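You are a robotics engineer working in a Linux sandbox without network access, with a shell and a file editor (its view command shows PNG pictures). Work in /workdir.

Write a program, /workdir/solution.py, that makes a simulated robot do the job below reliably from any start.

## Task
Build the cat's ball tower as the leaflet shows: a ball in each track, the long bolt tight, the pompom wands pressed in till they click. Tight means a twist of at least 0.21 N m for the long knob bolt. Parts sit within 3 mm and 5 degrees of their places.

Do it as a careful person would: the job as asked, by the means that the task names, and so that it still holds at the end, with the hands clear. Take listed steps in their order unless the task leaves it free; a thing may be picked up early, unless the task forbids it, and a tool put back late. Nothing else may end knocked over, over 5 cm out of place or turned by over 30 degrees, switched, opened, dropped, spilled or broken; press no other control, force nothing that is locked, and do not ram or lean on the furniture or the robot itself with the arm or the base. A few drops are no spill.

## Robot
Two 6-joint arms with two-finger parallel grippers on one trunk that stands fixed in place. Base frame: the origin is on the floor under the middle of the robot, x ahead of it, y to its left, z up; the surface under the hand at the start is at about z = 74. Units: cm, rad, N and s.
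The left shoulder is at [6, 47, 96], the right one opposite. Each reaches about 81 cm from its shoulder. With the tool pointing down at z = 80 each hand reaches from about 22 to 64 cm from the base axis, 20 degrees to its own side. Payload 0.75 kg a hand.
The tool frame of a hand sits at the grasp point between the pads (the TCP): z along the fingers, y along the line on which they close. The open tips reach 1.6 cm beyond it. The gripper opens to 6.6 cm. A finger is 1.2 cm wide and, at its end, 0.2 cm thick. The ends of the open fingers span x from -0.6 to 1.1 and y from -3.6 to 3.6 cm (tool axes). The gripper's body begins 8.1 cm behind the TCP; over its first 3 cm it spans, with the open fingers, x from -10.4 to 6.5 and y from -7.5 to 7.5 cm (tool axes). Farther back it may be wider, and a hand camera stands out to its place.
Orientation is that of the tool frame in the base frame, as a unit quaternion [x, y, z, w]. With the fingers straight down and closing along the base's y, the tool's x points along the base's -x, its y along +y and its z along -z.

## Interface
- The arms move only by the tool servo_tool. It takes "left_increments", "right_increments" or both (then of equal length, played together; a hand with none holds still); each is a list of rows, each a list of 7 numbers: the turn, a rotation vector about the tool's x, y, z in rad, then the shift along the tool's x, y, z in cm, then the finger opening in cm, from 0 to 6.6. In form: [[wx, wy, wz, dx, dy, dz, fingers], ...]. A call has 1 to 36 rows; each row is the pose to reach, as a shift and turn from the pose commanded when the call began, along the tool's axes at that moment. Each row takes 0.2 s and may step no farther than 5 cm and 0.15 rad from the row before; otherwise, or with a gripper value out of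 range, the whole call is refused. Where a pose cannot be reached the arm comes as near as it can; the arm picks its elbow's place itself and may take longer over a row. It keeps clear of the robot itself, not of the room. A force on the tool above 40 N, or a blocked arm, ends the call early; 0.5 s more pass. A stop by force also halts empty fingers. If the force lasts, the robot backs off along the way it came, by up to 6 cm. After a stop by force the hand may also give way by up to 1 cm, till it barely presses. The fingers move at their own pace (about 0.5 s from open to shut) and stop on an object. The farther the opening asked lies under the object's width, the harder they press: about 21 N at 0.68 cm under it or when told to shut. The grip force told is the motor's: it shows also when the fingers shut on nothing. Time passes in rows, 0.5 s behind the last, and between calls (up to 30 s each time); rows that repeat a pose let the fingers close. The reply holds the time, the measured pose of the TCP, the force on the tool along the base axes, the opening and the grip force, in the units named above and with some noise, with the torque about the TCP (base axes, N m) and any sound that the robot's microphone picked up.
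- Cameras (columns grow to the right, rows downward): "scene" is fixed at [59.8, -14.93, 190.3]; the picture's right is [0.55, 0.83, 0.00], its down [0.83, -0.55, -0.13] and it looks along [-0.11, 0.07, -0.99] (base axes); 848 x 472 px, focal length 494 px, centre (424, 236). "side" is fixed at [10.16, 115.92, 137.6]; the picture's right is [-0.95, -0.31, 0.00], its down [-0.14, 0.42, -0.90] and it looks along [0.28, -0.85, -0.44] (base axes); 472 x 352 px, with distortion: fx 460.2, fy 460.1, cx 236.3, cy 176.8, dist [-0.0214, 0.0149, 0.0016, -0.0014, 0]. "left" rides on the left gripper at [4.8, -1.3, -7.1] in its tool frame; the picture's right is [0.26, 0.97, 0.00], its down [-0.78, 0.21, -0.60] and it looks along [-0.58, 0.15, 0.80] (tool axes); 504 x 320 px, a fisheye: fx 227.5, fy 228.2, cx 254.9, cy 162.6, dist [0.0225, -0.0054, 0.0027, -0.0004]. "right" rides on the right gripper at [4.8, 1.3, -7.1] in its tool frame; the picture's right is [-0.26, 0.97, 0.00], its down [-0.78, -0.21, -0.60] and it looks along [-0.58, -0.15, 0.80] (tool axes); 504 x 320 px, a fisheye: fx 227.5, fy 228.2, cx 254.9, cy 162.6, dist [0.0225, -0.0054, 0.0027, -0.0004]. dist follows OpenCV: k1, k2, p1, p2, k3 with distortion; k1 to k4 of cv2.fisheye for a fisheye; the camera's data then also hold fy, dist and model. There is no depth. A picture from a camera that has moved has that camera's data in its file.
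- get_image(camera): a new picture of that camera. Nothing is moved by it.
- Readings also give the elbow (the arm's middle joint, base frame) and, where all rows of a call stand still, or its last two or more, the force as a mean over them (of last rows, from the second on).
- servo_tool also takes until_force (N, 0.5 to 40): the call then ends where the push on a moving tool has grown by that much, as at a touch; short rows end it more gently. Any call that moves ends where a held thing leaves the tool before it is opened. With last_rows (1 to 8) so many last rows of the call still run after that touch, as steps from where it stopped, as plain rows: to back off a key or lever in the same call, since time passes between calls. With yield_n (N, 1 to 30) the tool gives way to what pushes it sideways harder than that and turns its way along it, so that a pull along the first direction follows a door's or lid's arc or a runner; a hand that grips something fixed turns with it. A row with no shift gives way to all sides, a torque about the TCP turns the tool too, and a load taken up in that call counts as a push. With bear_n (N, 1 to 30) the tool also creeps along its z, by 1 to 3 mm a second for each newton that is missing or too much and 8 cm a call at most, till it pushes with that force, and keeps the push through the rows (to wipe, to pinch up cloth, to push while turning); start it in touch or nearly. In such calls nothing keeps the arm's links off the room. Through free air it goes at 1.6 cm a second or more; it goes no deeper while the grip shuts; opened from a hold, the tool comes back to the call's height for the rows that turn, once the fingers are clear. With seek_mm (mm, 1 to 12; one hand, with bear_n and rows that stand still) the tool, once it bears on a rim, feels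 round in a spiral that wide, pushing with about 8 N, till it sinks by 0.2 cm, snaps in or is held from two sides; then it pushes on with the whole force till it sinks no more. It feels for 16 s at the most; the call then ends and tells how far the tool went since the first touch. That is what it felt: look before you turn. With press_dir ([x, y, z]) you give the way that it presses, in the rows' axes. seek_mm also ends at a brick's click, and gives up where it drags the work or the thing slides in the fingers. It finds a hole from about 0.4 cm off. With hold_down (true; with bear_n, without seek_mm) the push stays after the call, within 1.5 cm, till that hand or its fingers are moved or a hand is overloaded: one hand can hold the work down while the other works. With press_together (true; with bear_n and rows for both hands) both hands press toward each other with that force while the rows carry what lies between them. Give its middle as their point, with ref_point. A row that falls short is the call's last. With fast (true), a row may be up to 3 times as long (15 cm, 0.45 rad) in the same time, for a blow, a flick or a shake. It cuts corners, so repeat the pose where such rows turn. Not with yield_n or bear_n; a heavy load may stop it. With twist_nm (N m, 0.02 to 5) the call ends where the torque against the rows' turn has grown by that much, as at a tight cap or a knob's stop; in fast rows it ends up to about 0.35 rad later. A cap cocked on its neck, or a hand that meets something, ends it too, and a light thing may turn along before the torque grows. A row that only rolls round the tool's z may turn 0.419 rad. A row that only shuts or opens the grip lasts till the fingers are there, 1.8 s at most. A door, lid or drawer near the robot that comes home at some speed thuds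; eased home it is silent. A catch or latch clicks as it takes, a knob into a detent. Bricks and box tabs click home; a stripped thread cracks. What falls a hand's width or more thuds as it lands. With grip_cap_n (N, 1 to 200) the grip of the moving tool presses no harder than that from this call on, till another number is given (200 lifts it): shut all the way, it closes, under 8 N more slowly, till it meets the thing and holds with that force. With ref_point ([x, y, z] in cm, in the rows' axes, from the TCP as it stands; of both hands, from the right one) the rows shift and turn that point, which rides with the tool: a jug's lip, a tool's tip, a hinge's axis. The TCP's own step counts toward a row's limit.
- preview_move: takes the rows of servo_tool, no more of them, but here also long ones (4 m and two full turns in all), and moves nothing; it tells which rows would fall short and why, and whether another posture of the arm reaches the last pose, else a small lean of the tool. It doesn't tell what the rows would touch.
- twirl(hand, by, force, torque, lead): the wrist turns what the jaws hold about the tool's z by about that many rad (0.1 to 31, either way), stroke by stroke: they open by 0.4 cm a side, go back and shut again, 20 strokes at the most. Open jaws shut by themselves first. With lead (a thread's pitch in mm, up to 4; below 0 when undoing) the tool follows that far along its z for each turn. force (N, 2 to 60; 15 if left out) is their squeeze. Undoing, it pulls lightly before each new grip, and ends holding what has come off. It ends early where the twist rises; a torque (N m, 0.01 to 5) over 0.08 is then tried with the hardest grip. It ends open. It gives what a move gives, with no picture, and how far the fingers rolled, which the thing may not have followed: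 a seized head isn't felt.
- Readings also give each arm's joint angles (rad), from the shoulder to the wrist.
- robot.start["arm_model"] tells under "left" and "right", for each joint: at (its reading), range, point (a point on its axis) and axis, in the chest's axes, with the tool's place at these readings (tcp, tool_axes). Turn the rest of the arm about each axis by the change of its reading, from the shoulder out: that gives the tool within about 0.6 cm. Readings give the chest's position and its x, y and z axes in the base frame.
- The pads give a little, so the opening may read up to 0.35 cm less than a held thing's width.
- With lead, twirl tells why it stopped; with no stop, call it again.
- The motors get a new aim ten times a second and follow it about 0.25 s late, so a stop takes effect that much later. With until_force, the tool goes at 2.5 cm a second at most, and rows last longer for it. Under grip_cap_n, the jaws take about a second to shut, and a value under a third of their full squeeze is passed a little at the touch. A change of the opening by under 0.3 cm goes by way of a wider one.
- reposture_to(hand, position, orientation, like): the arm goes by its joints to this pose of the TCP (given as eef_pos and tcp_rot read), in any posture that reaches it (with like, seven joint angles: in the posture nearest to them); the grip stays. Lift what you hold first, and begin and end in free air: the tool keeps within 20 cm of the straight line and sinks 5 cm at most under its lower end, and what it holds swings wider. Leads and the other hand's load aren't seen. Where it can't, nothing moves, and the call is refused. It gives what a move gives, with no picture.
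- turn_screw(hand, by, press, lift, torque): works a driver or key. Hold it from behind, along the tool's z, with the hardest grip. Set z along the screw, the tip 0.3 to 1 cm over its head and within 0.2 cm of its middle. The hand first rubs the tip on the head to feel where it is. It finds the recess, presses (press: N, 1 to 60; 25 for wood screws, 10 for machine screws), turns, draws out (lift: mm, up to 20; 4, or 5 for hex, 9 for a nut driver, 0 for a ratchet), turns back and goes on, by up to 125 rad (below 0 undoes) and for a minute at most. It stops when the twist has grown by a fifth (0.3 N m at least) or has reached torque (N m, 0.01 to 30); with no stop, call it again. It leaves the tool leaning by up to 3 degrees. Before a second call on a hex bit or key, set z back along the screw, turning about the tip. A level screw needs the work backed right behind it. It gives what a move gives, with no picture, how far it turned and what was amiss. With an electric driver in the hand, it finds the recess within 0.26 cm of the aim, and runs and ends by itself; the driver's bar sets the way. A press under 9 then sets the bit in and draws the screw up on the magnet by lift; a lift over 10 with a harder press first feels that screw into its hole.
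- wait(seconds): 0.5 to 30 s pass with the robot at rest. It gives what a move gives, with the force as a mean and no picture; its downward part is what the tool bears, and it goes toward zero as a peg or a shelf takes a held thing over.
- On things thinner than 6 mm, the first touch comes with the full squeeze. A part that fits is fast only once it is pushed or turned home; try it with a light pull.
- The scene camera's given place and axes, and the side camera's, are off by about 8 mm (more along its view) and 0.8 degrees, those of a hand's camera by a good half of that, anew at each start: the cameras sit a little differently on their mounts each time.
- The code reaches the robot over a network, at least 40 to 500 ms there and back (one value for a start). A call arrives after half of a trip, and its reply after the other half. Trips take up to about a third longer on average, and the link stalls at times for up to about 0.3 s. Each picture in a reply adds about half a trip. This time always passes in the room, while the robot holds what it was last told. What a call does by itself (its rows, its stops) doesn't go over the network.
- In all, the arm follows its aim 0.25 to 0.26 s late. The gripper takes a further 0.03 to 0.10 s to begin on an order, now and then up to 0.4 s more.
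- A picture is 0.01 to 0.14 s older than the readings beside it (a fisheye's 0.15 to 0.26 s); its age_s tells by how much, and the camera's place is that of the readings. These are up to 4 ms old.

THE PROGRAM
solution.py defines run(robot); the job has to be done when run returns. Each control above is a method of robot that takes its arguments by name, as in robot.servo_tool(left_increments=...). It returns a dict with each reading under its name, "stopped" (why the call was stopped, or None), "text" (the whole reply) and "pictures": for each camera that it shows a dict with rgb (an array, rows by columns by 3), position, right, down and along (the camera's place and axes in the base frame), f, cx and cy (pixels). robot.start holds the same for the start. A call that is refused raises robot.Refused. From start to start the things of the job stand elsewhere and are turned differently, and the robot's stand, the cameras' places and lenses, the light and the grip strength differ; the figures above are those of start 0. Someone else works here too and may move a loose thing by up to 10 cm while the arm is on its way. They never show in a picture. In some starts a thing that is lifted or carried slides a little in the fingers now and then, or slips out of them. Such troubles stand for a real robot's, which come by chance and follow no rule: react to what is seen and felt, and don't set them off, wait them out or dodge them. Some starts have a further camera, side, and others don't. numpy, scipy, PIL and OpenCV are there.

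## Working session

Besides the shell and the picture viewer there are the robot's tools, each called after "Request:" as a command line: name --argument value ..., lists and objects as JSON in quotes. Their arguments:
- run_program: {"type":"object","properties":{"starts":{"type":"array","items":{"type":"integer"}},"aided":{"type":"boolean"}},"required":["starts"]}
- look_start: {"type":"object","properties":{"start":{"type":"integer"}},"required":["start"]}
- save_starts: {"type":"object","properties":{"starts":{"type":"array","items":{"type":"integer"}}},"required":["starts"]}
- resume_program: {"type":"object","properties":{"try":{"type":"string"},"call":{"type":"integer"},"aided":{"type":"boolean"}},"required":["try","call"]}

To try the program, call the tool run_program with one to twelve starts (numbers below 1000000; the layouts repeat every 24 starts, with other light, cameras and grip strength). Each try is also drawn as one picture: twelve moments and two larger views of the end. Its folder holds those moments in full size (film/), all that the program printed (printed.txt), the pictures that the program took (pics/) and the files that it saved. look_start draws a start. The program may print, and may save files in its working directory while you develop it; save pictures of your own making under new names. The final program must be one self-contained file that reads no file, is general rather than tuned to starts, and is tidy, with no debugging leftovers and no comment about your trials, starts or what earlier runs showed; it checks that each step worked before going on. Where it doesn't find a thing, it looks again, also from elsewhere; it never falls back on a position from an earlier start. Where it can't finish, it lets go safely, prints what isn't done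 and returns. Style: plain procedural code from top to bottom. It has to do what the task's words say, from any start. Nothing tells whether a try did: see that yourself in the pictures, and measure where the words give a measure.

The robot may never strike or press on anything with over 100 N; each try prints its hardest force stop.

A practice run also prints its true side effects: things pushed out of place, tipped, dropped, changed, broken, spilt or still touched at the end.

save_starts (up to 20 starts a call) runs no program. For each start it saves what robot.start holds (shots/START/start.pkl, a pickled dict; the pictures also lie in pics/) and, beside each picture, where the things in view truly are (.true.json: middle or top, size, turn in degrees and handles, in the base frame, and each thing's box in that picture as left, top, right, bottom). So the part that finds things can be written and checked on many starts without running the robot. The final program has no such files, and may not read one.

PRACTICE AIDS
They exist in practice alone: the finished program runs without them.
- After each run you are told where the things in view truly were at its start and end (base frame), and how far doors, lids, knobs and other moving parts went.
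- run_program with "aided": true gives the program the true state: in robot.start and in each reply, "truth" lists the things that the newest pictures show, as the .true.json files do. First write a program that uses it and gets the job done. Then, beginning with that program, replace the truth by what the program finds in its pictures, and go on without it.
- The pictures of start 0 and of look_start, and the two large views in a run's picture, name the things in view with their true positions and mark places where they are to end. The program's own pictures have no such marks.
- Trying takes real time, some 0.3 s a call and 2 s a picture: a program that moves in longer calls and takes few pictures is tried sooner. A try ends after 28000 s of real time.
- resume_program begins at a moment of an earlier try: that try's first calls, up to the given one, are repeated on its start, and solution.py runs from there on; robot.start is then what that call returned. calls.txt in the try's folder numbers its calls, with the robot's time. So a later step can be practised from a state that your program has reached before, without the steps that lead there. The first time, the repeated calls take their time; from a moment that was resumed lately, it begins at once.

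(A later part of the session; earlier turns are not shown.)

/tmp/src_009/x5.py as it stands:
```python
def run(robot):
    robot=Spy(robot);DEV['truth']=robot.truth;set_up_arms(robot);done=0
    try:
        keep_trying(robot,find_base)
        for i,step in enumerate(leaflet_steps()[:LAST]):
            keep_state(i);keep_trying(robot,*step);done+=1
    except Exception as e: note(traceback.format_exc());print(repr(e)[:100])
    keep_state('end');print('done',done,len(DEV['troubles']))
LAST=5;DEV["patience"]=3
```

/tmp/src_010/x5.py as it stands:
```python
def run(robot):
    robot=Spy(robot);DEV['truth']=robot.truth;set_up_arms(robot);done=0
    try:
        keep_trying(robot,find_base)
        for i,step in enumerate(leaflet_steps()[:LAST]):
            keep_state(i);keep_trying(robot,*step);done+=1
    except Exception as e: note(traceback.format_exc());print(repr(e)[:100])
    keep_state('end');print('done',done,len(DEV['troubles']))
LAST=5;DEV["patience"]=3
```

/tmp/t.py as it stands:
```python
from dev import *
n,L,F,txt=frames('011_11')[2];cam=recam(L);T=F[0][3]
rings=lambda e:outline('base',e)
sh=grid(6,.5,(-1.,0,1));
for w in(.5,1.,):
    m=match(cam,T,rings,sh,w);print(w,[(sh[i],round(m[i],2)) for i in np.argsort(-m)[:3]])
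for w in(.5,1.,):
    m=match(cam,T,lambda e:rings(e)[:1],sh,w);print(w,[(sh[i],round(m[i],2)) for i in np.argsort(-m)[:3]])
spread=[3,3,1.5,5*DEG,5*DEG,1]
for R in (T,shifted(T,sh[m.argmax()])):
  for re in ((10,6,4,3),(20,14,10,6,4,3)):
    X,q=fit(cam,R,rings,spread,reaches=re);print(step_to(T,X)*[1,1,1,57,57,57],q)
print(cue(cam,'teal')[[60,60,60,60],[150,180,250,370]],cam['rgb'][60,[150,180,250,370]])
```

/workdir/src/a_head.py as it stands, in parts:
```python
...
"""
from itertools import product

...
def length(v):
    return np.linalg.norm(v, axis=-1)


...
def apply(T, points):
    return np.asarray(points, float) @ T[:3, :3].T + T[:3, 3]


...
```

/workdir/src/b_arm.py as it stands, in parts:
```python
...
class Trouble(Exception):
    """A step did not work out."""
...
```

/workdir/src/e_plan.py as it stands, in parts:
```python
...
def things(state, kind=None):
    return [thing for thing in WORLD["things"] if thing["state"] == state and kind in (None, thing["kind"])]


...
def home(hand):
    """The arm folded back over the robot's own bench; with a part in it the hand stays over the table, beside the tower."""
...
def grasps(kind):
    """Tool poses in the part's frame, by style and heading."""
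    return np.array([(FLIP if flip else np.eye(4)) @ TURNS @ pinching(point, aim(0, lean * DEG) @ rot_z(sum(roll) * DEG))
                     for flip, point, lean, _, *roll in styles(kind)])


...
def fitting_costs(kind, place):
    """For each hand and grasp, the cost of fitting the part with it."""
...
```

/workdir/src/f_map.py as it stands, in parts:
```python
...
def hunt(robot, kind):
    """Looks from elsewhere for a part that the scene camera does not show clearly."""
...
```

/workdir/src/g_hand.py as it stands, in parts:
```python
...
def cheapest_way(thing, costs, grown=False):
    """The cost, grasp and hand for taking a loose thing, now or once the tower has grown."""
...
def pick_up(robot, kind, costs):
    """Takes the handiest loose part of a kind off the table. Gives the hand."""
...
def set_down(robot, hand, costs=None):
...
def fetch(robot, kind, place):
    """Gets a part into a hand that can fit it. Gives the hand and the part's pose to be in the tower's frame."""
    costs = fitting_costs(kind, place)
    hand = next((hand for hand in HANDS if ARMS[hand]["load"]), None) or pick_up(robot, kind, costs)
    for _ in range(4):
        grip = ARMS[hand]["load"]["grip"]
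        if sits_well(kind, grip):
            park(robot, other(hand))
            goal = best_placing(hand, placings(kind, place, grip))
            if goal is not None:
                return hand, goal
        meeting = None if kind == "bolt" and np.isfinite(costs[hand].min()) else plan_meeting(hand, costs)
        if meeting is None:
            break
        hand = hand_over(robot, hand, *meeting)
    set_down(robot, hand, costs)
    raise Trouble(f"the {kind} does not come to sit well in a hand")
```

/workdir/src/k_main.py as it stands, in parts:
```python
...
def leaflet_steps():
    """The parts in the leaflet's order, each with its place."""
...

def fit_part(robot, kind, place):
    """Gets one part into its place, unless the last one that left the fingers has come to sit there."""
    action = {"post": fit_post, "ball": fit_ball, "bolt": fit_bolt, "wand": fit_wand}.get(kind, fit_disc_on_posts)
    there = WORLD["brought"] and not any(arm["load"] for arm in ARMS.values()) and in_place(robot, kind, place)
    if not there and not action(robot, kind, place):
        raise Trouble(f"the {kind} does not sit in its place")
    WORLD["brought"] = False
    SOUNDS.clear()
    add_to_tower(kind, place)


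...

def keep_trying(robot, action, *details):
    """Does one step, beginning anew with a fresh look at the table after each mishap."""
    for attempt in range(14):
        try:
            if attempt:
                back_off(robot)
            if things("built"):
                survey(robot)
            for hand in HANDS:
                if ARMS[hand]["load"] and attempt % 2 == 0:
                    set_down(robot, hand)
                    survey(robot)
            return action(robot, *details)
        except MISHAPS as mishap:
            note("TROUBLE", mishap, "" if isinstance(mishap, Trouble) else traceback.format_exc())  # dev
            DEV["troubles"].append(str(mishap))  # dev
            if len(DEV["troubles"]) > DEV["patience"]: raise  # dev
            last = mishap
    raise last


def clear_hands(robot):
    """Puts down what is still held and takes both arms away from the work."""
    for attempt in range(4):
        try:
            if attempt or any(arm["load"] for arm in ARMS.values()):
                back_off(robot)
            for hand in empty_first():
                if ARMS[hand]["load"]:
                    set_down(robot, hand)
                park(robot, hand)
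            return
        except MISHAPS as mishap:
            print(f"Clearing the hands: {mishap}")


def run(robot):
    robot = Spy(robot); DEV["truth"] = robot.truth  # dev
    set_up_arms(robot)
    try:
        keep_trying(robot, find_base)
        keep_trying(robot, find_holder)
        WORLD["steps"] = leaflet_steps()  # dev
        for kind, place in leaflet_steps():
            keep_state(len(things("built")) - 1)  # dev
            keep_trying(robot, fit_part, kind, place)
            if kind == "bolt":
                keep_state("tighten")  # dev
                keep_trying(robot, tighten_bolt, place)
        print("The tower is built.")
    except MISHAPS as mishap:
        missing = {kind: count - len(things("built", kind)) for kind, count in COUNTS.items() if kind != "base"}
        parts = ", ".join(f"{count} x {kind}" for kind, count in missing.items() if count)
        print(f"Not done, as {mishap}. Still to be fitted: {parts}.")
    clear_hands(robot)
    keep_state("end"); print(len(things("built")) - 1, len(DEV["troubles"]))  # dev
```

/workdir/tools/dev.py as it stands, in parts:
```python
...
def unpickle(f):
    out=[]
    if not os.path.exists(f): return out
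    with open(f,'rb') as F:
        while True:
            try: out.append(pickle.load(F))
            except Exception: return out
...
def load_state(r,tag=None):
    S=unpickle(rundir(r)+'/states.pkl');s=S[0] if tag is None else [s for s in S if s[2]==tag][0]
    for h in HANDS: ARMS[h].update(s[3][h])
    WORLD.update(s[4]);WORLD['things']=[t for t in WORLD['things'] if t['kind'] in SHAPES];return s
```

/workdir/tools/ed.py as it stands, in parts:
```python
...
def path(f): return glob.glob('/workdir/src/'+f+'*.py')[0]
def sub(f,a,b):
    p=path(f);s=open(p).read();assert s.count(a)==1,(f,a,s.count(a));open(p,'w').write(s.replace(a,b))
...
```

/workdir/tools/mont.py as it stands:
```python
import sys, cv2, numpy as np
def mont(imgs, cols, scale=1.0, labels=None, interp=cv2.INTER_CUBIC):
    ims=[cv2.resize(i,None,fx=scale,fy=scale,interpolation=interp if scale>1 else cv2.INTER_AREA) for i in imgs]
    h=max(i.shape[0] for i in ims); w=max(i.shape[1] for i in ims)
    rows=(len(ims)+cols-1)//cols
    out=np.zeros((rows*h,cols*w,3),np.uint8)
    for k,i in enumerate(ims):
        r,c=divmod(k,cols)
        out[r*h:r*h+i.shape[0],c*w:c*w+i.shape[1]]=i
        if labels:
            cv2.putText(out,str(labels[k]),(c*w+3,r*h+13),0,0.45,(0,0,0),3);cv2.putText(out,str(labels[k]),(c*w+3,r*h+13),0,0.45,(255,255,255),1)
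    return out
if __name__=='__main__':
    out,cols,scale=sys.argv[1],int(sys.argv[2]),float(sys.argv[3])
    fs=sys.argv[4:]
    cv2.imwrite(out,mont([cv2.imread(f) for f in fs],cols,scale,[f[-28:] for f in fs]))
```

```bash
cd /workdir && cat src/e_plan.py; cat tools/t.py; cat tools/dev.py
```

```text
# ---------------------------------------------------------------- keeping clear of things
# A thing is a dict of kind, pose T and state: loose, held, built, fixed, or doubtful for a holder of unknown height.

WORLD = {"things": [], "shift": np.zeros(3), "failures": [], "absences": [], "free places": [], "brought": False,
         "idle twists": []}
DICE = np.random.default_rng(0)
BRUSH = -0.4
# Boxes (least and greatest corner) that the arms stay out of: the robot's own bench, and what adjoins the table's ends.
BENCH = np.array([(-30, -70, 0), (18.5, 70, 86)])
TABLE_ENDS = np.array([[(-200, -200, 0), (200, -69, 250)], [(-10, 60, 0), (200, 200, 89)]])


def things(state, kind=None):
    return [thing for thing in WORLD["things"] if thing["state"] == state and kind in (None, thing["kind"])]


def solids(kind):
    """A thing as hollow cylinders: inner radius, outer radius, bottom, top."""
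    if kind in HUB:
        radius, bottom, top = SHAPES[kind][0]
        return [(-9, HUB[kind], bottom, top), (-9, radius, bottom, -GROOVE), (radius - RIM, radius, bottom, top)]
    return [(-9, *cylinder) for cylinder in SHAPES[kind]]


def distance_to(kind, T, spheres):
    local = apply(inverse(T), spheres[..., :3])
    r, z = np.hypot(local[..., 0], local[..., 1]), local[..., 2]
    least = np.inf
    for inner, outer, bottom, top in solids(kind):
        across, along = np.maximum(inner - r, r - outer), np.maximum(bottom - z, z - top)
        gap = np.hypot(np.maximum(across, 0), np.maximum(along, 0)) + np.minimum(np.maximum(across, along), 0)
        least = np.minimum(least, (gap - spheres[..., 3]).min(-1))
    return least


def between(a, b):
    """The least gap between each set of spheres in a and the spheres b."""
    batches = np.array_split(a[..., :3].reshape(-1, 3), 1 + a.size // 8000)
    gaps = np.concatenate([(cdist(centres, b[:, :3]) - b[:, 3]).min(1) for centres in batches])
    return (gaps.reshape(a.shape[:-1]) - a[..., 3]).min(-1)


def from_fingers(tools, points, narrowest, widest):
    """How far points stay from the fingers of each tool, at all openings between two."""
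    x, y, z = np.moveaxis((points - tools[:, None, :3, 3]) @ tools[:, :3, :3], -1, 0)
    x0, x1, y0, y1 = (np.interp(-z, -FINGER[:, 0], column) for column in FINGER.T[1:])
    return np.max([x0 - x, x - x1, narrowest / 2 + y0 - abs(y), abs(y) - widest / 2 - y1, z - FINGER[0, 0], -8 - z], 0).min(1)


def part_spheres(kind):
    if kind in DISCS:
        radius, bottom, _ = SHAPES[kind][0]
        centres = np.vstack([circle(bottom / 2 * UP, r, int(3 * r), "", 0)[0] for r in (radius - 1, radius - 4.5)])
        return np.c_[centres, np.full(len(centres), 1.1)]
    if kind == "ball":
        return np.array([[0, 0, 0, BALL]])
    return np.array([(0, 0, z, radius) for radius, bottom, top in SHAPES[kind]
                     for z in np.linspace(bottom + radius, top - radius, 2 + int(top - bottom))])


def underside(kind, T):
    """The point under a part's middle, level with its lowest point."""
    spheres = placed(T, part_spheres(kind))
    return np.array([*spheres[:, :2].mean(0), (spheres[:, 2] - spheres[:, 3]).min()])


def room_for(hand, tools, gap, skip=None, load=None, partner=False, wary=False):
    """How far the arm stays from the table, the things and the other arm, for each of these tool poses.

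    If wary, it counts up to 1 cm less round the tower's upper discs, which tip at a touch.
    """
    body = hand_spheres(gap)
    body[:, 3] += 0.7 * (body[:, 3] > 0)
    if load is not None:
        body = np.vstack([body, placed(load["grip"], part_spheres(load["kind"]))])
    spheres = np.concatenate([placed(tools, body), link_spheres(hand, tools)], -2)
    solid = spheres[0, :, 3] > 0
    room = (spheres[..., 2] - spheres[..., 3] - np.where(solid, BOARD, TABLE - 2)).min(-1)
    for least, greatest in [BENCH, *WORLD.get("table ends", [])]:
        outside = length(spheres[..., :3] - np.clip(spheres[..., :3], least, greatest))
        room = np.minimum(room, (outside - spheres[..., 3]).min(-1) - 1)
    low, high = spheres[..., :3].min((0, 1)), spheres[..., :3].max((0, 1))
    for thing in WORLD["things"]:
        centre, size = thing["T"][:3, 3], np.abs(SHAPES[thing["kind"]]).max()
        if thing is not skip and thing["state"] != "held" and length(centre - np.clip(centre, low, high)) < size + 7:
            gap = distance_to(thing["kind"], thing["T"], spheres)
            if wary and thing["state"] != "loose" and thing["kind"] in DISCS[1:] + ("tower",):
                gap = np.interp(gap, (-0.2, 0.3, 1.2, 100), (BRUSH, -0.15, 0.2, 99))
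            room = np.minimum(room, np.maximum(gap - 0.3, 0.2 + 0.03 * gap) if thing["state"] == "doubtful" else gap)
    far = ARMS[other(hand)]
    others = [placed(far["tool"], PALM), link_spheres(other(hand), far["tool"])]
    if not partner:
        others.append(placed(far["tool"], hand_spheres(far["gap"])[::4] + [0, 0, 0, 1]))
        if far["load"]:
            others.append(placed(far["tool"] @ far["load"]["grip"], part_spheres(far["load"]["kind"])))
    return np.minimum(room, between(spheres[:, solid | (np.arange(len(solid)) % 4 == 0)], np.vstack(others)) - 1)


def effort(hand, tools, gap, backs=(), rises=(), **options):
    """A cost for each tool pose, with the ways drawn back and raised from it; infinite where the arm cannot go."""
    flat = tools.reshape(-1, 4, 4)
    stations = np.array([flat] + [drawn_back(flat, back) for back in backs] + [pose(rise * UP) @ flat for rise in rises])
    cost = strain(hand, stations).max(0)
    room = np.full(len(flat), 3.0)
    for poses in stations:
        alive = np.isfinite(cost) & (room > BRUSH)
        if alive.any():
            room[alive] = np.minimum(room[alive], room_for(hand, poses[alive], gap, **options))
    cost += np.where(room > BRUSH, 1.2 / np.maximum(room, 0.2) - 0.4 + 30 * np.maximum(0.2 - room, 0), np.inf)
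    return (cost + 0.15 * (joints(hand, flat)[:, [3, 5]] ** 2).sum(1)).reshape(tools.shape[:-2])


def route(hand, start, goal):
    """By how much the way between two poses lacks room, and its joint path.

    It goes over the lowest height that keeps clear, and if need be swings round where the arm is folded most.
    """
    arm, best = ARMS[hand], (np.inf, None)
    even = np.linspace(0, 1, 30)[:, None]
    outward = length(goal[:2, 3] - arm["shoulder"][:2]) > length(start[:2, 3] - arm["shoulder"][:2])
    folded = np.clip(1.5 * even - 0.5 * ((np.arange(6) > 0) == outward), 0, 1)
    for height, shares in product((0, 84, 89, 94, 100, 106, 112, 119), (even, folded)):
        up, down = (joints(hand, line(T, raised(T, max(height - T[2, 3], 0)), 10)) for T in (start, goal))
        path = np.vstack([up, up[-1] + shares * (down[-1] - up[-1]), down[::-1]])
        path = np.clip(ndimage.uniform_filter1d(np.pad(path, ((2, 2), (0, 0)), "edge"), 5, 0, mode="nearest"), LOWEST, HIGHEST)
        path[:, 2] = np.maximum(path[:, 2], min(0.65, path[0, 2], path[-1, 2]))
        tools = np.array([tool_pose(hand, q) for q in path])
        room = room_for(hand, tools, max(arm["gap"], arm["opening"]), load=arm["load"])
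        ends = [room[k] + 0.25 * length(length((tools - tools[k]) * [5, 5, 5, 1])) - 0.4 for k in (0, -1)]
        lack = (np.minimum(np.min(ends, 0), 3.0) - room).max()
        if lack < best[0] - 0.1:
            best = (lack, path)
        if lack <= 0:
            break
    if best[0] > 0: note("route", hand, height, best[0])  # dev
    return best


def home(hand):
    """The arm folded back over the robot's own bench; with a part in it the hand stays over the table, beside the tower."""
    side, shoulder = 1 if hand == "right" else -1, ARMS[hand]["shoulder"]
    if not ARMS[hand]["load"]:
        return pose(shoulder + [-3, 23 * side, 10], aim(97 * DEG * side))
    point = np.array([*WORLD["middle"][:2], 99]) - [7, 30 * side, 0]
    return pose(point, aim(bearing(point - shoulder), (55 if ARMS[hand]["load"]["kind"] == "bolt" else 15) * DEG))


def travel(robot, hand, goal):
    """A move through free air, by way of the arm's home if the direct way is too tight."""
    arm = ARMS[hand]
    lack, path = route(hand, arm["tool"], goal)
    if lack > 1:
        lacks, legs = zip(route(hand, arm["tool"], home(hand)), route(hand, home(hand), goal))
        if max(lacks) < lack - 0.5:
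            path = np.vstack(legs)
    follow(robot, hand, paced(hand, path, 3.2 if arm["load"] else 4.4))


def park(robot, hand):
    if length((ARMS[hand]["tool"] - home(hand))[:3, 3]) > 3:
        travel(robot, hand, home(hand))


def empty_first():
    return sorted(HANDS, key=lambda hand: ARMS[hand]["load"] is not None)


# ---------------------------------------------------------------- ways to hold a part

HEADINGS = np.arange(36) * 10 * DEG
TURNS = np.array([pose(R=rot_z(heading)) for heading in HEADINGS])
FLIP = pose(R=rot_x(np.pi))
HAND_OVER, PUT_DOWN = 5.0, 20.0
BOLT_RELEASE = 0.4
BOLT_AXIS = np.outer(np.linspace(-18, 0, 10), UP)


def styles(kind):
    """Ways to hold a part: upside down or not, the pinched point, the lean in degrees, a cost to fit it so, and any roll."""
    if kind in HUB:
        return [(0, (0, side * (SHAPES[kind][0][0] - RIM / 2), -0.85), lean, (lean / 22) ** 2)
                for side in (-1, 1) for lean in (-12, 0, 12, 22, 32, 40)]
    if kind == "roof":
        return [(0, (0, 0, 0.8), lean, (lean / 30) ** 2) for lean in (0, 10, 20, 28, 35, 42)]
    if kind == "ball":
        return ([(flip, (0, 0, 0), lean, 0) for flip in (0, 1) for lean in (0, 15, 28, 38, 46, 53, 60)]
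                + [(0, -short * aim(0, lean * DEG)[:, 2], lean, 2, roll)
                   for short in (0, 0.3, 0.6, 1.7) for lean in (44, 49, 53, 57) for roll in (-150, -130, -45, -25, 0, 25, 45, 130, 150)])
    if kind == "bolt":
        return ([(0, (0.1, 0, -14.3), lean, ((lean - 55) / 8) ** 2) for lean in (53, 58, 64)]
                + [(0, (np.sign(lean) * (0.6 - 0.035 * down), 0, -down), lean, np.inf)
                   for down in (8.0, 6.0, 10.0, 4.5, 12.0, 3.0, 14.0) for lean in (60, 75, 90, 105, 118, -65, -90, -115)])
    across = (60, 75, 90, 105, 120, -60, -75, -90, -105, -120)
    if kind == "wand":
        return ([(0, (0, 0, 0.55), lean, ((lean - 33) / 10) ** 2) for lean in (30, 38, 46, 52)]
                + [(0, (0, 0, -0.9), lean, np.inf) for lean in (108, 120, 135, 150, -108, -120, -135, -150)]
                + [(0, (0, 0, 0.7), lean, np.inf) for lean in across])
    return ([(flip, (0, 0, up), lean, ((lean - 32) / 13) ** 2 + 3 * (up - 0.8))
             for flip in (0, 1) for up in (0.8, 1.1) for lean in (12, 23, 31, 38, 45)]
            + [(flip, (0, 0, up), lean, np.inf) for flip, up in ((0, 1.05), (1, 1.05), (0, 0)) for lean in across])


def grasps(kind):
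    """Tool poses in the part's frame, by style and heading."""
    return np.array([(FLIP if flip else np.eye(4)) @ TURNS @ pinching(point, aim(0, lean * DEG) @ rot_z(sum(roll) * DEG))
                     for flip, point, lean, _, *roll in styles(kind)])


def placings(kind, place, grip):
    """All poses in the tower's frame in which a part is in its place."""
    if kind == "ball":
        turns = np.array([pose(R=aim(heading, lean * DEG) @ grip[:3, :3]) for heading in HEADINGS[::2] for lean in (10, 25, 40)])
        return np.vstack([pose(turn[:3, :3] @ place[:3, 3]) @ turns for turn in TURNS[::3]])
    return place @ (TURNS[::12] if kind in DISCS else TURNS)


def out_of_sight(point, eyes):
    """From which of these places a post, a wand or the knob hides a point; all in the tower's frame."""
    hidden = np.zeros(len(eyes), bool)
    for thing in things("built"):
        inward = inverse(thing["place"])
        for radius, bottom, top in SHAPES[thing["kind"]] if thing["kind"] in LYING else []:
            hidden |= pierces(apply(inward, point), apply(inward, eyes), (radius + 0.5, bottom - 1.5, top), 1.0)
    return hidden


def placing_effort(hand, kind, poses, grasp):
    tools = WORLD["tower"] @ poses @ grasp
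    if kind == "bolt":
        lowest = BOLT_RELEASE - apply(grasp, PINCH)[2]
        return effort(hand, pose(lowest * UP) @ tools, 1.5, backs=(4,), rises=(4, 7))
    cost = effort(hand, tools, WIDTHS[kind] + 0.9, backs=(3,), rises=(5,))
    if kind in ("post", "wand"):
        mouth = apply(poses[0], (SHAPES[kind][0][1] + PIN) * UP)
        cost += 5 * out_of_sight(mouth, (poses @ grasp @ ARMS[hand]["mount"])[:, :3, 3])
    return cost + 8 * (1 + tools[..., 2, 2]) if kind == "ball" else cost


def fitting_costs(kind, place):
    """For each hand and grasp, the cost of fitting the part with it."""
    table, costs = grasps(kind), {}
    for hand in HANDS:
        costs[hand], known = np.full(table.shape[:2], np.inf), {}
        for k, (_, point, lean, cost, *_) in enumerate(styles(kind)):
            if kind in DISCS:
                costs[hand][k] = cost + np.tile(placing_effort(hand, kind, place, table[k]).reshape(3, 12).min(0), 3)
            elif np.isfinite(cost):
                key = kind == "ball" or (point, lean)
                if key not in known:
                    # The part may come to sit a little steeper in the fingers than planned, which costs reach.
                    planned, steeper = (pinching(point, aim(0, (lean - less) * DEG)) for less in (0, 5))
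                    planned, steeper = (placing_effort(hand, kind, placings(kind, place, inverse(grasp)), grasp).min()
                                        for grasp in (planned, steeper))
                    known[key] = planned + 6 * np.isinf(steeper)
                costs[hand][k] = cost + known[key]
    return costs


def cost_to_go(kind, costs, hand):
    """The cost of getting a part fitted from each grasp: at once, by the other hand, handed back, or put down first."""
    passed, returned = HAND_OVER + costs[other(hand)].min(), 2 * HAND_OVER + costs[hand].min()
    if kind == "wand":
        # Two hands share a wand's foot only with one high and one low on it, and it is fitted from high.
        low = np.array([[style[1][2] < 0] for style in styles(kind)])
        passed, returned = np.where(low, passed, np.inf), np.where(low, np.inf, returned)
    if kind == "post":
        # A post held by its middle leaves no room for the other hand.
        middle = np.array([[style[1][2] == 0] for style in styles(kind)])
        passed, returned = np.where(middle, np.inf, passed), np.where(middle, np.inf, returned)
    return np.minimum(costs[hand], np.minimum(np.minimum(passed, returned), PUT_DOWN + min(map(np.min, costs.values()))))


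def lies(thing):
    return thing["kind"] in LYING and abs(thing["T"][2, 2]) < 0.5


def taking_costs(hand, thing, table):
    """The cost of getting this hand onto a loose thing and away with it, for each grasp in a table."""
    kind, tools = thing["kind"], thing["T"] @ table
    dig = underside(kind, thing["T"])[2] - placed(tools, hand_spheres(WIDTHS[kind] + 0.8))[..., 2].min(-1)
    usable = (tools[..., 2, 2] < (-0.4 if kind == "ball" else -0.45)) & (np.abs(tools[..., 2, 1]) < 0.66)
    usable &= dig < (0.45 if kind == "post" else 0.3)
    cost = np.full(usable.shape, np.inf)
    if usable.any():
        cost[usable] = effort(hand, tools[usable], WIDTHS[kind] + 1.0, backs=(2, 5, 9), rises=(5,), skip=thing, wary=True)
    if kind == "ball":
        cost += 30 * length(table[..., :3, :3] @ PINCH + table[..., :3, 3]) ** 2
    return cost + 5 * (1 + tools[..., 2, 2]) + 4 * np.abs(tools[..., 2, 1]) + np.interp(dig, (0, 0.3, 0.45), (0, 1.8, 7))


def best_grasp(hand, thing, costs, chance, near=None):
    """The cheapest way for this hand to take a loose thing: its cost and the tool's pose in the thing's frame.

    For a post that lies awkwardly, the grasps between the usual ones are tried too.
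    """
    kind, found = thing["kind"], []
    usual = grasps(kind)
    rest = cost_to_go(kind, costs, hand) + chance * DICE.random(usual.shape[:2])
    for along, spin in product((0, -0.3, 0.3), (0, -3.3, 3.3)):
        table = pose(along * UP, rot_z(spin * DEG)) @ usual
        cost = taking_costs(hand, thing, table) + rest + 5 * abs(along)
        if near is not None:
            cost += np.minimum(3 * np.abs(thing["T"] @ table - near)[..., :3, :3].max((-1, -2)), 1)
        best = np.unravel_index(cost.argmin(), cost.shape)
        found.append((cost[best], table[best]))
        if kind != "post" or not lies(thing) or cost[best] < rest[best] + 6:
            break
    return min(found, key=lambda way: way[0])


def plan_meeting(giver, costs):
    """Where one hand holds a part out over the table, and the grasp with which the other takes it; or None."""
    taker, thing = other(giver), ARMS[giver]["load"]
    kind, grip = thing["kind"], thing["grip"]
    table, cost = grasps(kind).reshape(-1, 4, 4), cost_to_go(kind, costs, taker).ravel()
    cost[cost >= PUT_DOWN + min(map(np.min, costs.values()))] = np.inf
    unrolled = np.repeat([len(style) == 4 for style in styles(kind)], len(HEADINGS))
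    table, cost = table[unrolled], cost[unrolled]
    holder = placed(inverse(grip), hand_spheres(ARMS[giver]["gap"]))
    openings = WIDTHS[kind], WIDTHS[kind] + 2.2
    apart = np.min([between(placed(table, hand_spheres(opening)), holder) for opening in openings]
                   + [from_fingers(table, holder[:, :3], *openings)], 0)
    cost = np.where(apart > 0.3, cost + 3.5 / np.clip(apart, 0.3, 3), np.inf)
    keep = np.isfinite(cost) & (cost < cost.min() + 5)
    table, cost = table[keep], cost[keep]

    count, tower = 1500, WORLD["tower"][:3, 3]
    near = tower[0] - (8 if kind in DISCS else 15)
    points = DICE.uniform([near, max(tower[1] + 14, -12), 83], [near + 14, 24, 99], (count, 3))
    if kind in DISCS:
        parts = np.array([pose(point, rot_z(DICE.uniform(0, 2 * np.pi))) for point in points])
    else:
        turns = DICE.uniform([-50, 20, -170], [50, 115, 170], (count, 3)) * DEG
        parts = np.array([pinching(point, aim(bearing(point - ARMS[giver]["shoulder"]) + a, b) @ rot_z(c)) @ grip
                          for point, (a, b, c) in zip(points, turns)])
    giving = effort(giver, parts @ inverse(grip), WIDTHS[kind] + 1.5, backs=(5,), load=thing, partner=True)
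    giving += 0.12 * (points[:, 2] - 83)
    chosen = np.argsort(giving)[:300]
    tools = parts[chosen, None] @ table
    total = giving[chosen, None] + cost
    total = total + strain(taker, drawn_back(tools, -2.5)) / 2 + 4 * np.maximum(tools[..., 2, :3] @ [-0.3, 0, 0.95] + 0.35, 0)
    rough = total + strain(taker, tools) + 0.15 * (joints(taker, tools)[..., [3, 5]] ** 2).sum(-1)
    rows, columns = np.unravel_index(np.argsort(rough, None)[:500], rough.shape)
    if not len(rows):
        return None
    total = total[rows, columns] + effort(taker, tools[rows, columns], WIDTHS[kind] + 2.5, backs=(5, 10), partner=True)
    if not np.isfinite(total.min()):
        return None
    best = total.argmin()
    note("meeting", total[best], parts[chosen[rows[best]]][:3, 3])  # dev
    return parts[chosen[rows[best]]] @ inverse(grip), table[columns[best]]


from dev import *
ims=[]
for r in '017_97 015_49 017_109 015_61 016_89 016_91 017_117 015_69 016_82'.split():
    s=load_state(r,0);L=looks(r);d=[d for d in L.values() if d['hand']=='scene'][2];cam=recam(d);area=WORLD['area'];WORLD['view']=cam
    W=[s for s in unpickle(rundir(r)+'/states.pkl') if s[2] and any(t['kind']=='bolt' for t in s[4]['things'])][0][4]
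    WORLD['things']=[t for t in WORLD['things'] if t['state']!='doubtful' and t['kind']!='bolt']
    WORLD['things']+=[dict(t,T=shifted(t['T'],(WORLD['tower']-W['tower'])[:3,3])) for t in W['things'] if t['kind']=='tube' and t['state']=='fixed' or t['kind']=='bolt']
    bolt=things('loose','bolt')[0];steps=leaflet_steps();costs=fitting_costs('bolt',steps[15][1])
    zero={h:np.zeros(grasps('bolt').shape[:2]) for h in HANDS}
    c,g,h=cheapest_way(bolt,zero);later=cheapest_way(bolt,zero,True)[0];lt=cheapest_way(bolt,costs,True)[0]
    bolt['state']='held';t0=time.time()
    cost,tool=resting_place(h,dict(bolt,grip=inverse(g)),costs);T=tool@inverse(g)
    print(r,h,'now %.0f later %.0f %.0f place %.0f'%(c,later,lt,cost+50),'then %.0f'%cheapest_way(dict(bolt,T=T),costs,True)[0],'%.0fs'%(time.time()-t0),T[:3,2])
    im=draw(cam,[(T,part_model('bolt'))],1,False)
    for a,col in ((T,(255,0,0)),(bolt['T'],(0,0,255))):
        p=project(cam,apply(a,BOLT_AXIS[[0,-1]])).astype(int);cv2.line(im,p[0],p[1],col,2);cv2.circle(im,p[1],6,col,-1)
    im=top_view(cam,im.astype(np.float32),area+[-4,4,-4,4],BOARD,.25)[0].astype(np.uint8).copy()
    cv2.putText(im,r,(3,12),0,.45,(255,255,255),1);ims.append(im[:210,:518])
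cv2.imwrite('v/a.png',np.vstack([np.hstack(ims[i:i+3]) for i in range(0,9,3)]))
import sys; sys.path.insert(0,'/workdir/tools')
import pickle,glob,os,json,time
for f in sorted(glob.glob('/workdir/src/[a-w]_*.py')): exec(compile(open(f).read(),f,'exec'))
from mont import mont
np.set_printoptions(precision=2,suppress=True,linewidth=200)
def draw(cam,items,s=1.0,mask=True,text=None):
    im=np.clip(cam['rgb'][...,::-1],0,255).astype(np.uint8).copy()
    if mask:
        e=cv2.morphologyEx((cam['free']>.5).astype(np.uint8),cv2.MORPH_GRADIENT,np.ones((2,2),np.uint8))>0; im[e]=(255,80,0)
    im=cv2.resize(im,None,fx=s,fy=s,interpolation=cv2.INTER_CUBIC)
    for T,model in items:
        for e in edges_for(cam,T,model):
            for u in project(cam,apply(T,e[0])):
                if np.abs(u).max()<3000: cv2.circle(im,tuple(np.round((u+.5)*s-.5).astype(int)),int(s>1.9),(255,0,255) if e[3] in('white','teal','bright') else (0,255,0),-1)
    if text: cv2.putText(im,text,(3,im.shape[0]-6),0,.45,(255,255,255),1)
    return im
def unpickle(f):
    out=[]
    if not os.path.exists(f): return out
    with open(f,'rb') as F:
        while True:
            try: out.append(pickle.load(F))
            except Exception: return out
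def rundir(r): return r if os.path.isdir(r) else sorted(glob.glob('/workdir/runs/'+r.replace('_','_start')))[0]
def recam(d):
    raw=cv2.imdecode(d['png'],1);cam=dict(d,raw=raw,rgb=cv2.GaussianBlur(raw[...,::-1].astype(np.float32),(0,0),.6),cues={})
    cam['free']=np.ones(raw.shape[:2],np.float32)
    if 'tool' in d: cover_fingers(cam,d['tool'],d['gap'])
    return cam
def looks(r): return {d['n']:d for d in unpickle(rundir(r)+'/looks.pkl')}
ARMS['left']['shoulder']=np.array([6.01,46.99,96.01]);ARMS['right']['shoulder']=np.array([6.01,-47.01,96.01])
def note(*a,**k): pass
keep_fit=keep_look=note_part=note
def set_built(b):
    WORLD['things']=[];WORLD['tower']=np.eye(4)
    for k,p in b: add_to_tower(k,p)
def frames(r):
    """per look: (n, look dict, list of fits, log text after it)"""
    import re
    L=looks(r);F=unpickle(rundir(r)+'/fits.pkl');parts=re.split(r'\] look (\d+) ',open(rundir(r)+'/log.txt').read());txt=dict(zip(map(int,parts[1::2]),parts[2::2]))
    return [(n,L[n],[f[1:] for f in F if f[0]==n],txt.get(n,'')) for n in L]
def load_state(r,tag=None):
    S=unpickle(rundir(r)+'/states.pkl');s=S[0] if tag is None else [s for s in S if s[2]==tag][0]
    for h in HANDS: ARMS[h].update(s[3][h])
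    WORLD.update(s[4]);WORLD['things']=[t for t in WORLD['things'] if t['kind'] in SHAPES];return s
```

```bash
cd /workdir && cat > tools/t.py <<'E'
from dev import *
import re
rows=[]
for d in sorted(glob.glob('runs/01[4-7]_start*')):
    if not os.path.isdir(d): continue
    n=int(re.findall(r'start(\d+)',d)[0]);out=[]
    S=unpickle(d+'/states.pkl')
    for tag in (1,5):
        try: s=[s for s in S if s[2]==tag+1][0]
        except IndexError: continue
        for h in HANDS: ARMS[h].update(s[3][h]);ARMS[h]['load']=None;
        WORLD.update(s[4]);WORLD['things']=[t for t in WORLD['things'] if t['kind'] in SHAPES]
        for h in HANDS: ARMS[h]['tool']=home(h)
        if not things('loose','bolt'): out.append('none');continue
        bolt=things('loose','bolt')[0]
        zero={h:np.zeros(grasps('bolt').shape[:2]) for h in HANDS}
        c,g,h=cheapest_way(bolt,zero);later=cheapest_way(bolt,zero,True)[0]
        dist=length((apply(bolt['T'],BOLT_AXIS)-WORLD['tower'][:3,3])[:,:2])
        out.append('%s now %.0f later %.0f d %.1f mid %.1f'%(h[0],c,later,dist.min(),dist[5]))
    rows.append((n%24,d[5:],out))
for r in sorted(rows): print(*r)
E
OMP_NUM_THREADS=1 python3 tools/t.py 2>&1 | tail -50
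```

```text
0 016_start72 ['r now 2 later 2 d 19.5 mid 24.0', 'r now 2 later 2 d 19.5 mid 24.1']
1 015_start49 ['l now 9 later 29 d 15.9 mid 16.0', 'l now 29 later 29 d 16.0 mid 16.1']
1 017_start97 ['l now 10 later inf d 15.6 mid 15.7', 'l now inf later inf d 15.7 mid 15.8']
2 016_start74 ['r now 4 later 4 d 18.2 mid 22.1']
2 017_start98 ['r now 5 later 5 d 18.2 mid 22.1', 'r now 5 later 5 d 18.2 mid 22.2']
3 015_start51 ['r now 3 later 4 d 15.3 mid 20.0', 'r now 4 later 4 d 15.1 mid 19.9']
3 017_start99 ['r now 3 later 4 d 15.0 mid 19.8', 'r now 4 later 4 d 15.1 mid 19.9']
4 015_start52 ['none', 'none']
4 017_start100 ['r now 1 later 3 d 15.5 mid 19.0', 'r now 1 later 1 d 15.5 mid 18.9']
5 015_start53 ['r now 0 later 0 d 16.3 mid 25.5', 'r now 1 later 1 d 16.3 mid 25.5']
6 016_start78 ['r now 0 later 1 d 16.1 mid 17.0', 'r now 1 later 1 d 16.2 mid 17.0']
7 016_start79 ['r now 1 later 1 d 25.9 mid 31.1', 'r now 1 later 1 d 25.8 mid 31.1']
8 015_start56 ['r now 0 later 0 d 20.2 mid 28.4', 'r now 0 later 0 d 20.2 mid 28.4']
9 015_start57 ['r now 0 later 0 d 19.5 mid 19.5', 'r now 1 later 1 d 19.7 mid 19.7']
9 017_start105 ['r now 0 later 0 d 19.8 mid 19.8', 'r now 0 later 0 d 19.8 mid 19.8']
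10 016_start82 ['r now 3 later 6 d 17.5 mid 17.8', 'r now 6 later 6 d 17.5 mid 17.7']
11 016_start83 ['r now 6 later 7 d 18.5 mid 23.4', 'r now 2 later 2 d 18.5 mid 23.4']
12 015_start60 ['r now 6 later 6 d 17.9 mid 25.0', 'r now 6 later 6 d 17.8 mid 24.9']
12 017_start108 ['r now 5 later 5 d 18.0 mid 25.1', 'r now 5 later 5 d 18.0 mid 25.1']
13 015_start61 ['r now 6 later 15 d 17.6 mid 23.1', 'r now 8 later 12 d 17.6 mid 23.2']
13 017_start109 ['none', 'r now 9 later 11 d 18.4 mid 24.0']
14 016_start86 ['r now 4 later 4 d 18.0 mid 24.5', 'r now 3 later 3 d 18.0 mid 24.5']
14 017_start110 ['r now 3 later 3 d 17.9 mid 24.5', 'r now 3 later 3 d 17.9 mid 24.5']
15 016_start87 ['r now 1 later 2 d 16.0 mid 17.8', 'r now 2 later 2 d 16.0 mid 17.8']
15 017_start111 ['r now 1 later 3 d 16.0 mid 17.7', 'r now 2 later 3 d 16.0 mid 17.7']
16 015_start64 ['r now 9 later 9 d 18.1 mid 24.3', 'r now 8 later 8 d 18.0 mid 24.2']
16 017_start112 ['r now 9 later 9 d 18.1 mid 24.3', 'r now 9 later 9 d 18.1 mid 24.3']
17 016_start89 ['r now 3 later 12 d 15.4 mid 17.3', 'r now 11 later 11 d 15.3 mid 17.2']
18 015_start66 ['r now 0 later 1 d 18.9 mid 19.6', 'r now 1 later 1 d 18.9 mid 19.5']
19 016_start91 ['r now 3 later inf d 16.6 mid 16.7', 'r now 23 later inf d 16.6 mid 16.7']
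20 014_start44 []
20 016_start92 ['r now 0 later 0 d 30.9 mid 38.7', 'r now 0 later 0 d 30.8 mid 38.7']
21 015_start69 ['r now 3 later 5 d 13.3 mid 13.5', 'r now 4 later 5 d 13.3 mid 13.5']
21 017_start117 ['r now 5 later inf d 13.3 mid 13.5', 'r now 12 later 27 d 13.3 mid 13.5']
22 015_start70 ['r now 0 later 0 d 32.7 mid 35.5', 'r now 0 later 0 d 32.7 mid 35.5']
22 017_start118 ['r now 0 later 0 d 32.2 mid 35.2', 'r now 0 later 0 d 32.2 mid 35.1']
23 016_start95 ['r now 0 later 0 d 16.5 mid 17.1', 'r now 0 later 0 d 16.5 mid 17.1']
```

```bash
cd /workdir && cat tools/ed.py && cat > /tmp/e.py <<'E'
import sys; sys.path.insert(0,'tools')
from ed import *
sub('k','''def fit_part(robot, kind, place):''','''def lay_bolt_aside(robot, place):
    """Moves the bolt to an open spot if it lies where the growing tower would get in the way of taking it."""
    hand = loaded_hand()
    if hand is None:
        if not things("loose", "bolt"):
            hunt(robot, "bolt")
        bolt, anyhow = things("loose", "bolt")[0], dict.fromkeys(HANDS, np.zeros(grasps("bolt").shape[:2]))
        now, later = (cheapest_way(bolt, anyhow, grown)[0] for grown in (False, True))
        distance = length((apply(bolt["T"], BOLT_AXIS) - WORLD["tower"][:3, 3])[:, :2]).min()
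        if np.isinf(now) or later < now + 4 and distance > 14.3:
            return
        hand = pick_up(robot, "bolt", anyhow)
    set_down(robot, hand, fitting_costs("bolt", place))


def fit_part(robot, kind, place):''')
sub('k','def keep_trying(robot, action, *details):','def keep_trying(robot, action, *details, attempts=14):')
sub('k','range(14)','range(attempts)')
sub('k','''        WORLD["steps"] = leaflet_steps()  # dev
''','''        with suppress(*MISHAPS):
            keep_trying(robot, lay_bolt_aside, dict(leaflet_steps())["bolt"], attempts=3)
        WORLD["steps"] = leaflet_steps()  # dev
''')
sub('a','from itertools import product','from contextlib import suppress\nfrom itertools import product')
sub('g','''    hand = next((hand for hand in HANDS if ARMS[hand]["load"]), None) or pick_up(robot, kind, costs)
''','''    hand = loaded_hand() or pick_up(robot, kind, costs)
    if ARMS[hand]["load"]["kind"] != kind:
        raise Trouble(f"the {hand} hand still holds another part")
''')
sub('e','''def empty_first():''','''def loaded_hand():
    return next((hand for hand in HANDS if ARMS[hand]["load"]), None)


def empty_first():''')
sub('k','''WORLD["brought"] and not any(arm["load"] for arm in ARMS.values()) and''','''WORLD["brought"] and not loaded_hand() and''')
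sub('k','''if attempt or any(arm["load"] for arm in ARMS.values()):''','''if attempt or loaded_hand():''')
E
python3 /tmp/e.py; grep -n "MISHAPS =" -B6 -A3 src/*.py; cat src/y_dev.py src/x5.py
```

```text
"""helpers: sub(file, old, new), redo(file, name, text) replaces a top-level function, cut(file, name)"""
import re,glob
def path(f): return glob.glob('/workdir/src/'+f+'*.py')[0]
def sub(f,a,b):
    p=path(f);s=open(p).read();assert s.count(a)==1,(f,a,s.count(a));open(p,'w').write(s.replace(a,b))
def redo(f,name,text):
    p=path(f);s=open(p).read();m=re.search(r'^def %s\(.*?(?=^\S|\Z)'%name,s,re.S|re.M);assert m,name
    open(p,'w').write(s[:m.start()]+(text.strip('\n')+'\n\n\n' if text else '')+s[m.end():])
def cut(f,name): redo(f,name,'')
src/b_arm.py-22-
src/b_arm.py-23-class Trouble(Exception):
src/b_arm.py-24-    """A step did not work out."""
src/b_arm.py-25-
src/b_arm.py-26-
src/b_arm.py-27-# A picture with nothing of use in it can also leave the sums without a result.
src/b_arm.py:28:MISHAPS = (Trouble, ValueError, IndexError, ArithmeticError, cv2.error)
src/b_arm.py-29-
src/b_arm.py-30-
src/b_arm.py-31-def other(hand):
import pickle, time, traceback, sys
np.set_printoptions(precision=2, suppress=True, linewidth=220)
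DEV = {"n": 0, "t": 0.0, "calls": 0, "troubles": [], "patience": 5}


def note(*a):
    with open("log.txt", "a") as f:
        print("[%d %.0fs]" % (DEV["calls"], DEV["t"]), *[round(float(x), 2) if isinstance(x, (float, np.floating)) else x for x in a], file=f)


def keep_look(cam, hand):
    DEV["n"] += 1
    cam["n"], cam["T0"] = DEV["n"], cam["T"]
    d = {k: v for k, v in cam.items() if k not in ("rgb", "free", "cues")}
    d.update(hand=hand, png=cv2.imencode(".png", DEV["raw"][..., ::-1])[1], call=DEV["calls"])
    if hand in ARMS:
        d.update(tool=ARMS[hand]["tool"], gap=ARMS[hand]["gap"])
    with open("looks.pkl", "ab") as f:
        pickle.dump(d, f)
    note("look", DEV["n"], hand)


def keep_fit(cam, kind, T, quality, prior=None, quiet=False):
    with open("fits.pkl", "ab") as f:
        back = cam["T0"] @ inverse(cam["T"])
        pickle.dump((cam.get("n"), kind, back @ T, quality, None if prior is None else back @ prior, [(t["kind"], t["place"]) for t in things("built")] if kind == "tower" else None), f)
    if not quiet: note("  fit", kind, "q", quality, T[:3, 3], "axis", T[:3, 2], "" if prior is None else step_to(prior, T) * [1, 1, 1, 57, 57, 57])


def keep_state(tag, *extra):
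    with open("states.pkl", "ab") as f:
        pickle.dump((DEV["calls"], DEV["t"], tag, {h: dict(a, eye={k: v for k, v in a["eye"].items() if k not in ("rgb", "cues")}) for h, a in ARMS.items()}, {k: v for k, v in globals().get("WORLD", {}).items() if k != "view"}, extra), f)
    note("STATE", tag)


class Spy:
    def __init__(self, robot):
        self.r = robot
        self.start = robot.start
        self.Refused = robot.Refused
        self.truth = robot.start.get("truth")

    def __getattr__(self, name):
        def call(**k):
            r = getattr(self.r, name)(**k)
            DEV["calls"] += 1
            DEV["t"] = r.get("time_s", DEV["t"])
            if r.get("truth"):
                self.truth = DEV["truth"] = r["truth"]
            if name == "get_image":
                DEV["raw"] = np.asarray(r["pictures"][k["camera"]]["rgb"])
            else:
                with open("moves.pkl", "ab") as f:
                    pickle.dump((DEV["calls"], name, k, {h: ARMS[h].get("command") for h in HANDS}, {a: b for a, b in r.items() if a not in ("pictures", "text")}), f)
            plain = ("eef_pos", "tcp_rot", "contact_force", "wrist_torque", "finger_gap", "grasp_force", "joint angles", "elbow", "mean force", "z of")
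            extra = {a: b for a, b in r.items() if b is not None and not a.endswith(plain) and not a.startswith(("chest", "stopped in", "stops so")) and a not in ("text", "truth", "pictures", "time_s", "taken")}
            if extra:
                note("  !!", name, extra)
            return r
        return call


def true_things(name):
    return [t for t in DEV["truth"] if name in t["name"]]


def note_part(hand, tag="part"):
    X = part_now(hand)
    kind = ARMS[hand]["load"]["kind"]
    extra = ""
    if DEV.get("truth") and tag == "part" and kind in DISCS:
        name = {"wide": "wide", "narrow": "narrow", "roof": "roof"}[kind]
        a, b = true_things(name), true_things("base")
        if a and b:
            R = WORLD["tower"][:3, :3]
            extra = ("TRUE", R.T @ (np.array(a[0]["centre"]) - b[0]["centre"]), "yaw", wrap(a[0]["yaw"] - b[0]["yaw"], 120), "tilt", a[0]["tilt"], "base", b[0]["centre"])
    note("  ", tag, kind, "foot", apply(X, SHAPES[kind][0][1] * UP), "axis", X[:2, 2] * 57.3, "yaw", wrap(bearing(X[:3, 0]) / DEG, 120), "F", ARMS[hand]["force"], *extra)


DEV["patience"]=14
```

View /workdir/v/a.png

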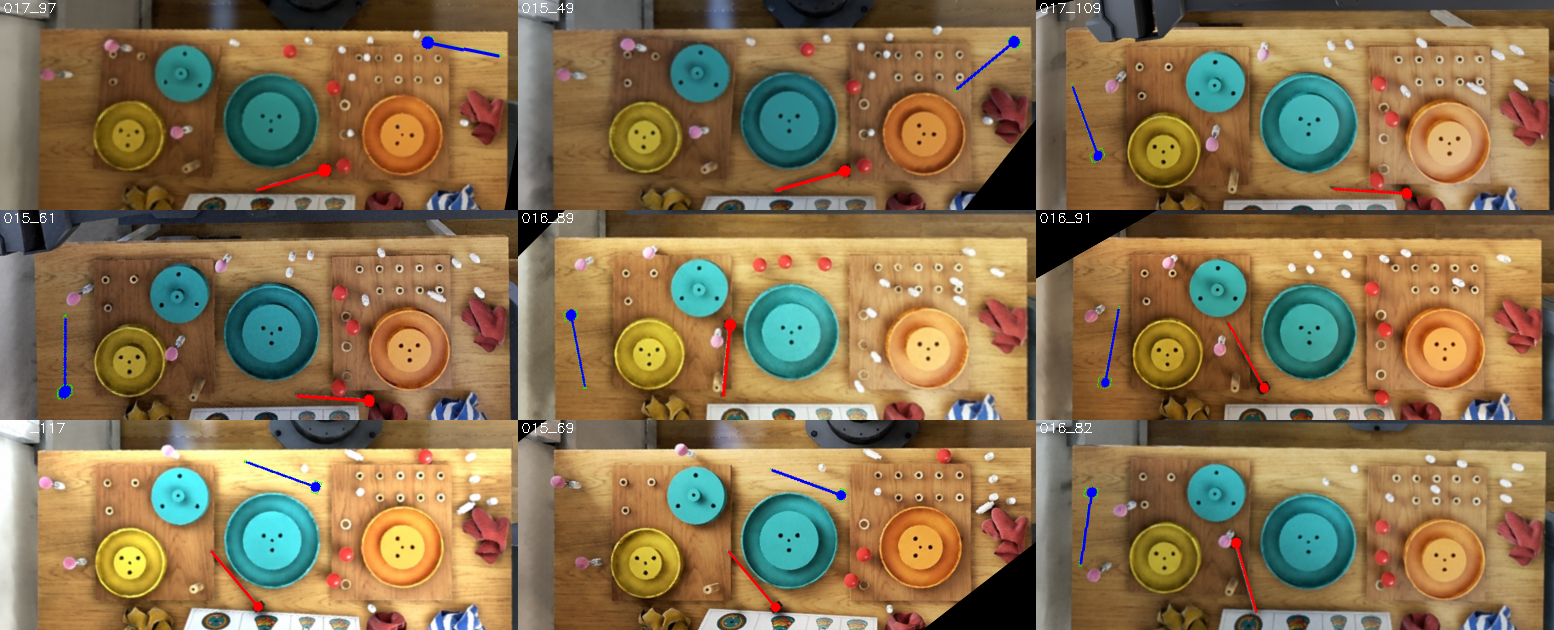

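```bash
cd /workdir && cat > tools/t.py <<'E'
from dev import *
for r in '017_97 015_49 015_61 016_89 016_91 017_117'.split():
    s=load_state(r,0)
    costs=fitting_costs('bolt',leaflet_steps()[15][1]);print(r,WORLD['tower'][:3,3],{h:c.min() for h,c in costs.items()})
E
OMP_NUM_THREADS=1 python3 tools/t.py; for r in 017_start97 015_start49 015_start61 017_start109; do echo == $r; awk '/STATE 15/,/STATE tighten/' runs/$r/log.txt | grep -E "pick|meeting|TROUBLE|set down|placing|gap|STATE" | cut -c1-150; done
```

```text
017_97 [53.11 -1.88 76.8 ] {'left': np.float64(0.2758892621922905), 'right': np.float64(0.31501243908627535)}
015_49 [52.45 -0.36 76.8 ] {'left': np.float64(0.3608986737738695), 'right': np.float64(0.30312444894761625)}
015_61 [ 46.8  -26.59  76.8 ] {'left': np.float64(inf), 'right': np.float64(0.7587651291621589)}
016_89 [ 47.89 -20.36  76.8 ] {'left': np.float64(inf), 'right': np.float64(0.7631338519638184)}
016_91 [48.09 -6.66 76.8 ] {'left': np.float64(0.3796345990091061), 'right': np.float64(0.5627769338299085)}
017_117 [ 52.66 -14.63  76.8 ] {'left': np.float64(inf), 'right': np.float64(0.6106405720115193)}
== 017_start97
[502 890s] STATE 15
[505 900s] pick bolt left [66.23 10.64 75.69] 100.0 lean lying
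[524 933s] gap bolt 0.49
[526 936s] set down bolt -44.71
[530 953s] TROUBLE the bolt does not come to sit well in a hand 
[535 964s] pick bolt left [58.07 39.18 75.94] 4.81 lean 58.0 z -14.3 lying
[553 994s] gap bolt 0.48
[555 996s] placing 2.47
[598 1058s] STATE tighten
== 015_start49
[519 786s] STATE 15
[522 796s] pick bolt left [66.92 10.76 75.94] 100.0 lean lying
[524 803s] TROUBLE the left hand cannot get at the bolt 
[527 809s] pick bolt left [65.42 12.01 75.94] 26.52 lean 60.0 z -3.0 lying
[546 834s] gap bolt 0.0
[547 835s] TROUBLE the fingers missed the bolt 
[552 846s] pick bolt left [66.14 12.45 75.96] 30.22 lean 60.0 z -3.0 lying
[569 870s] gap bolt 0.48
[571 872s] set down bolt -44.64
[576 901s] TROUBLE the bolt does not come to sit well in a hand 
[581 909s] pick bolt left [51.69 23.68 75.98] 4.84 lean 58.0 z -14.3 lying
[597 930s] gap bolt 0.48
[599 932s] placing 2.45
[644 992s] STATE tighten
== 015_start61
== 017_start109
[668 1288s] STATE 15
[671 1297s] pick bolt right [63.59 -1.98 75.99] 34.17 lean 90.0 z -10.0 lying
[689 1329s] gap bolt 0.47
[691 1332s] set down bolt -44.77
[696 1355s] TROUBLE the bolt does not come to sit well in a hand 
[699 1362s] pick bolt right [ 61.03 -68.06  76.17] 5.29 lean 64.0 z -14.3 lying
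[713 1388s] gap bolt 0.47
[715 1390s] placing 2.72
[759 1466s] STATE tighten
```

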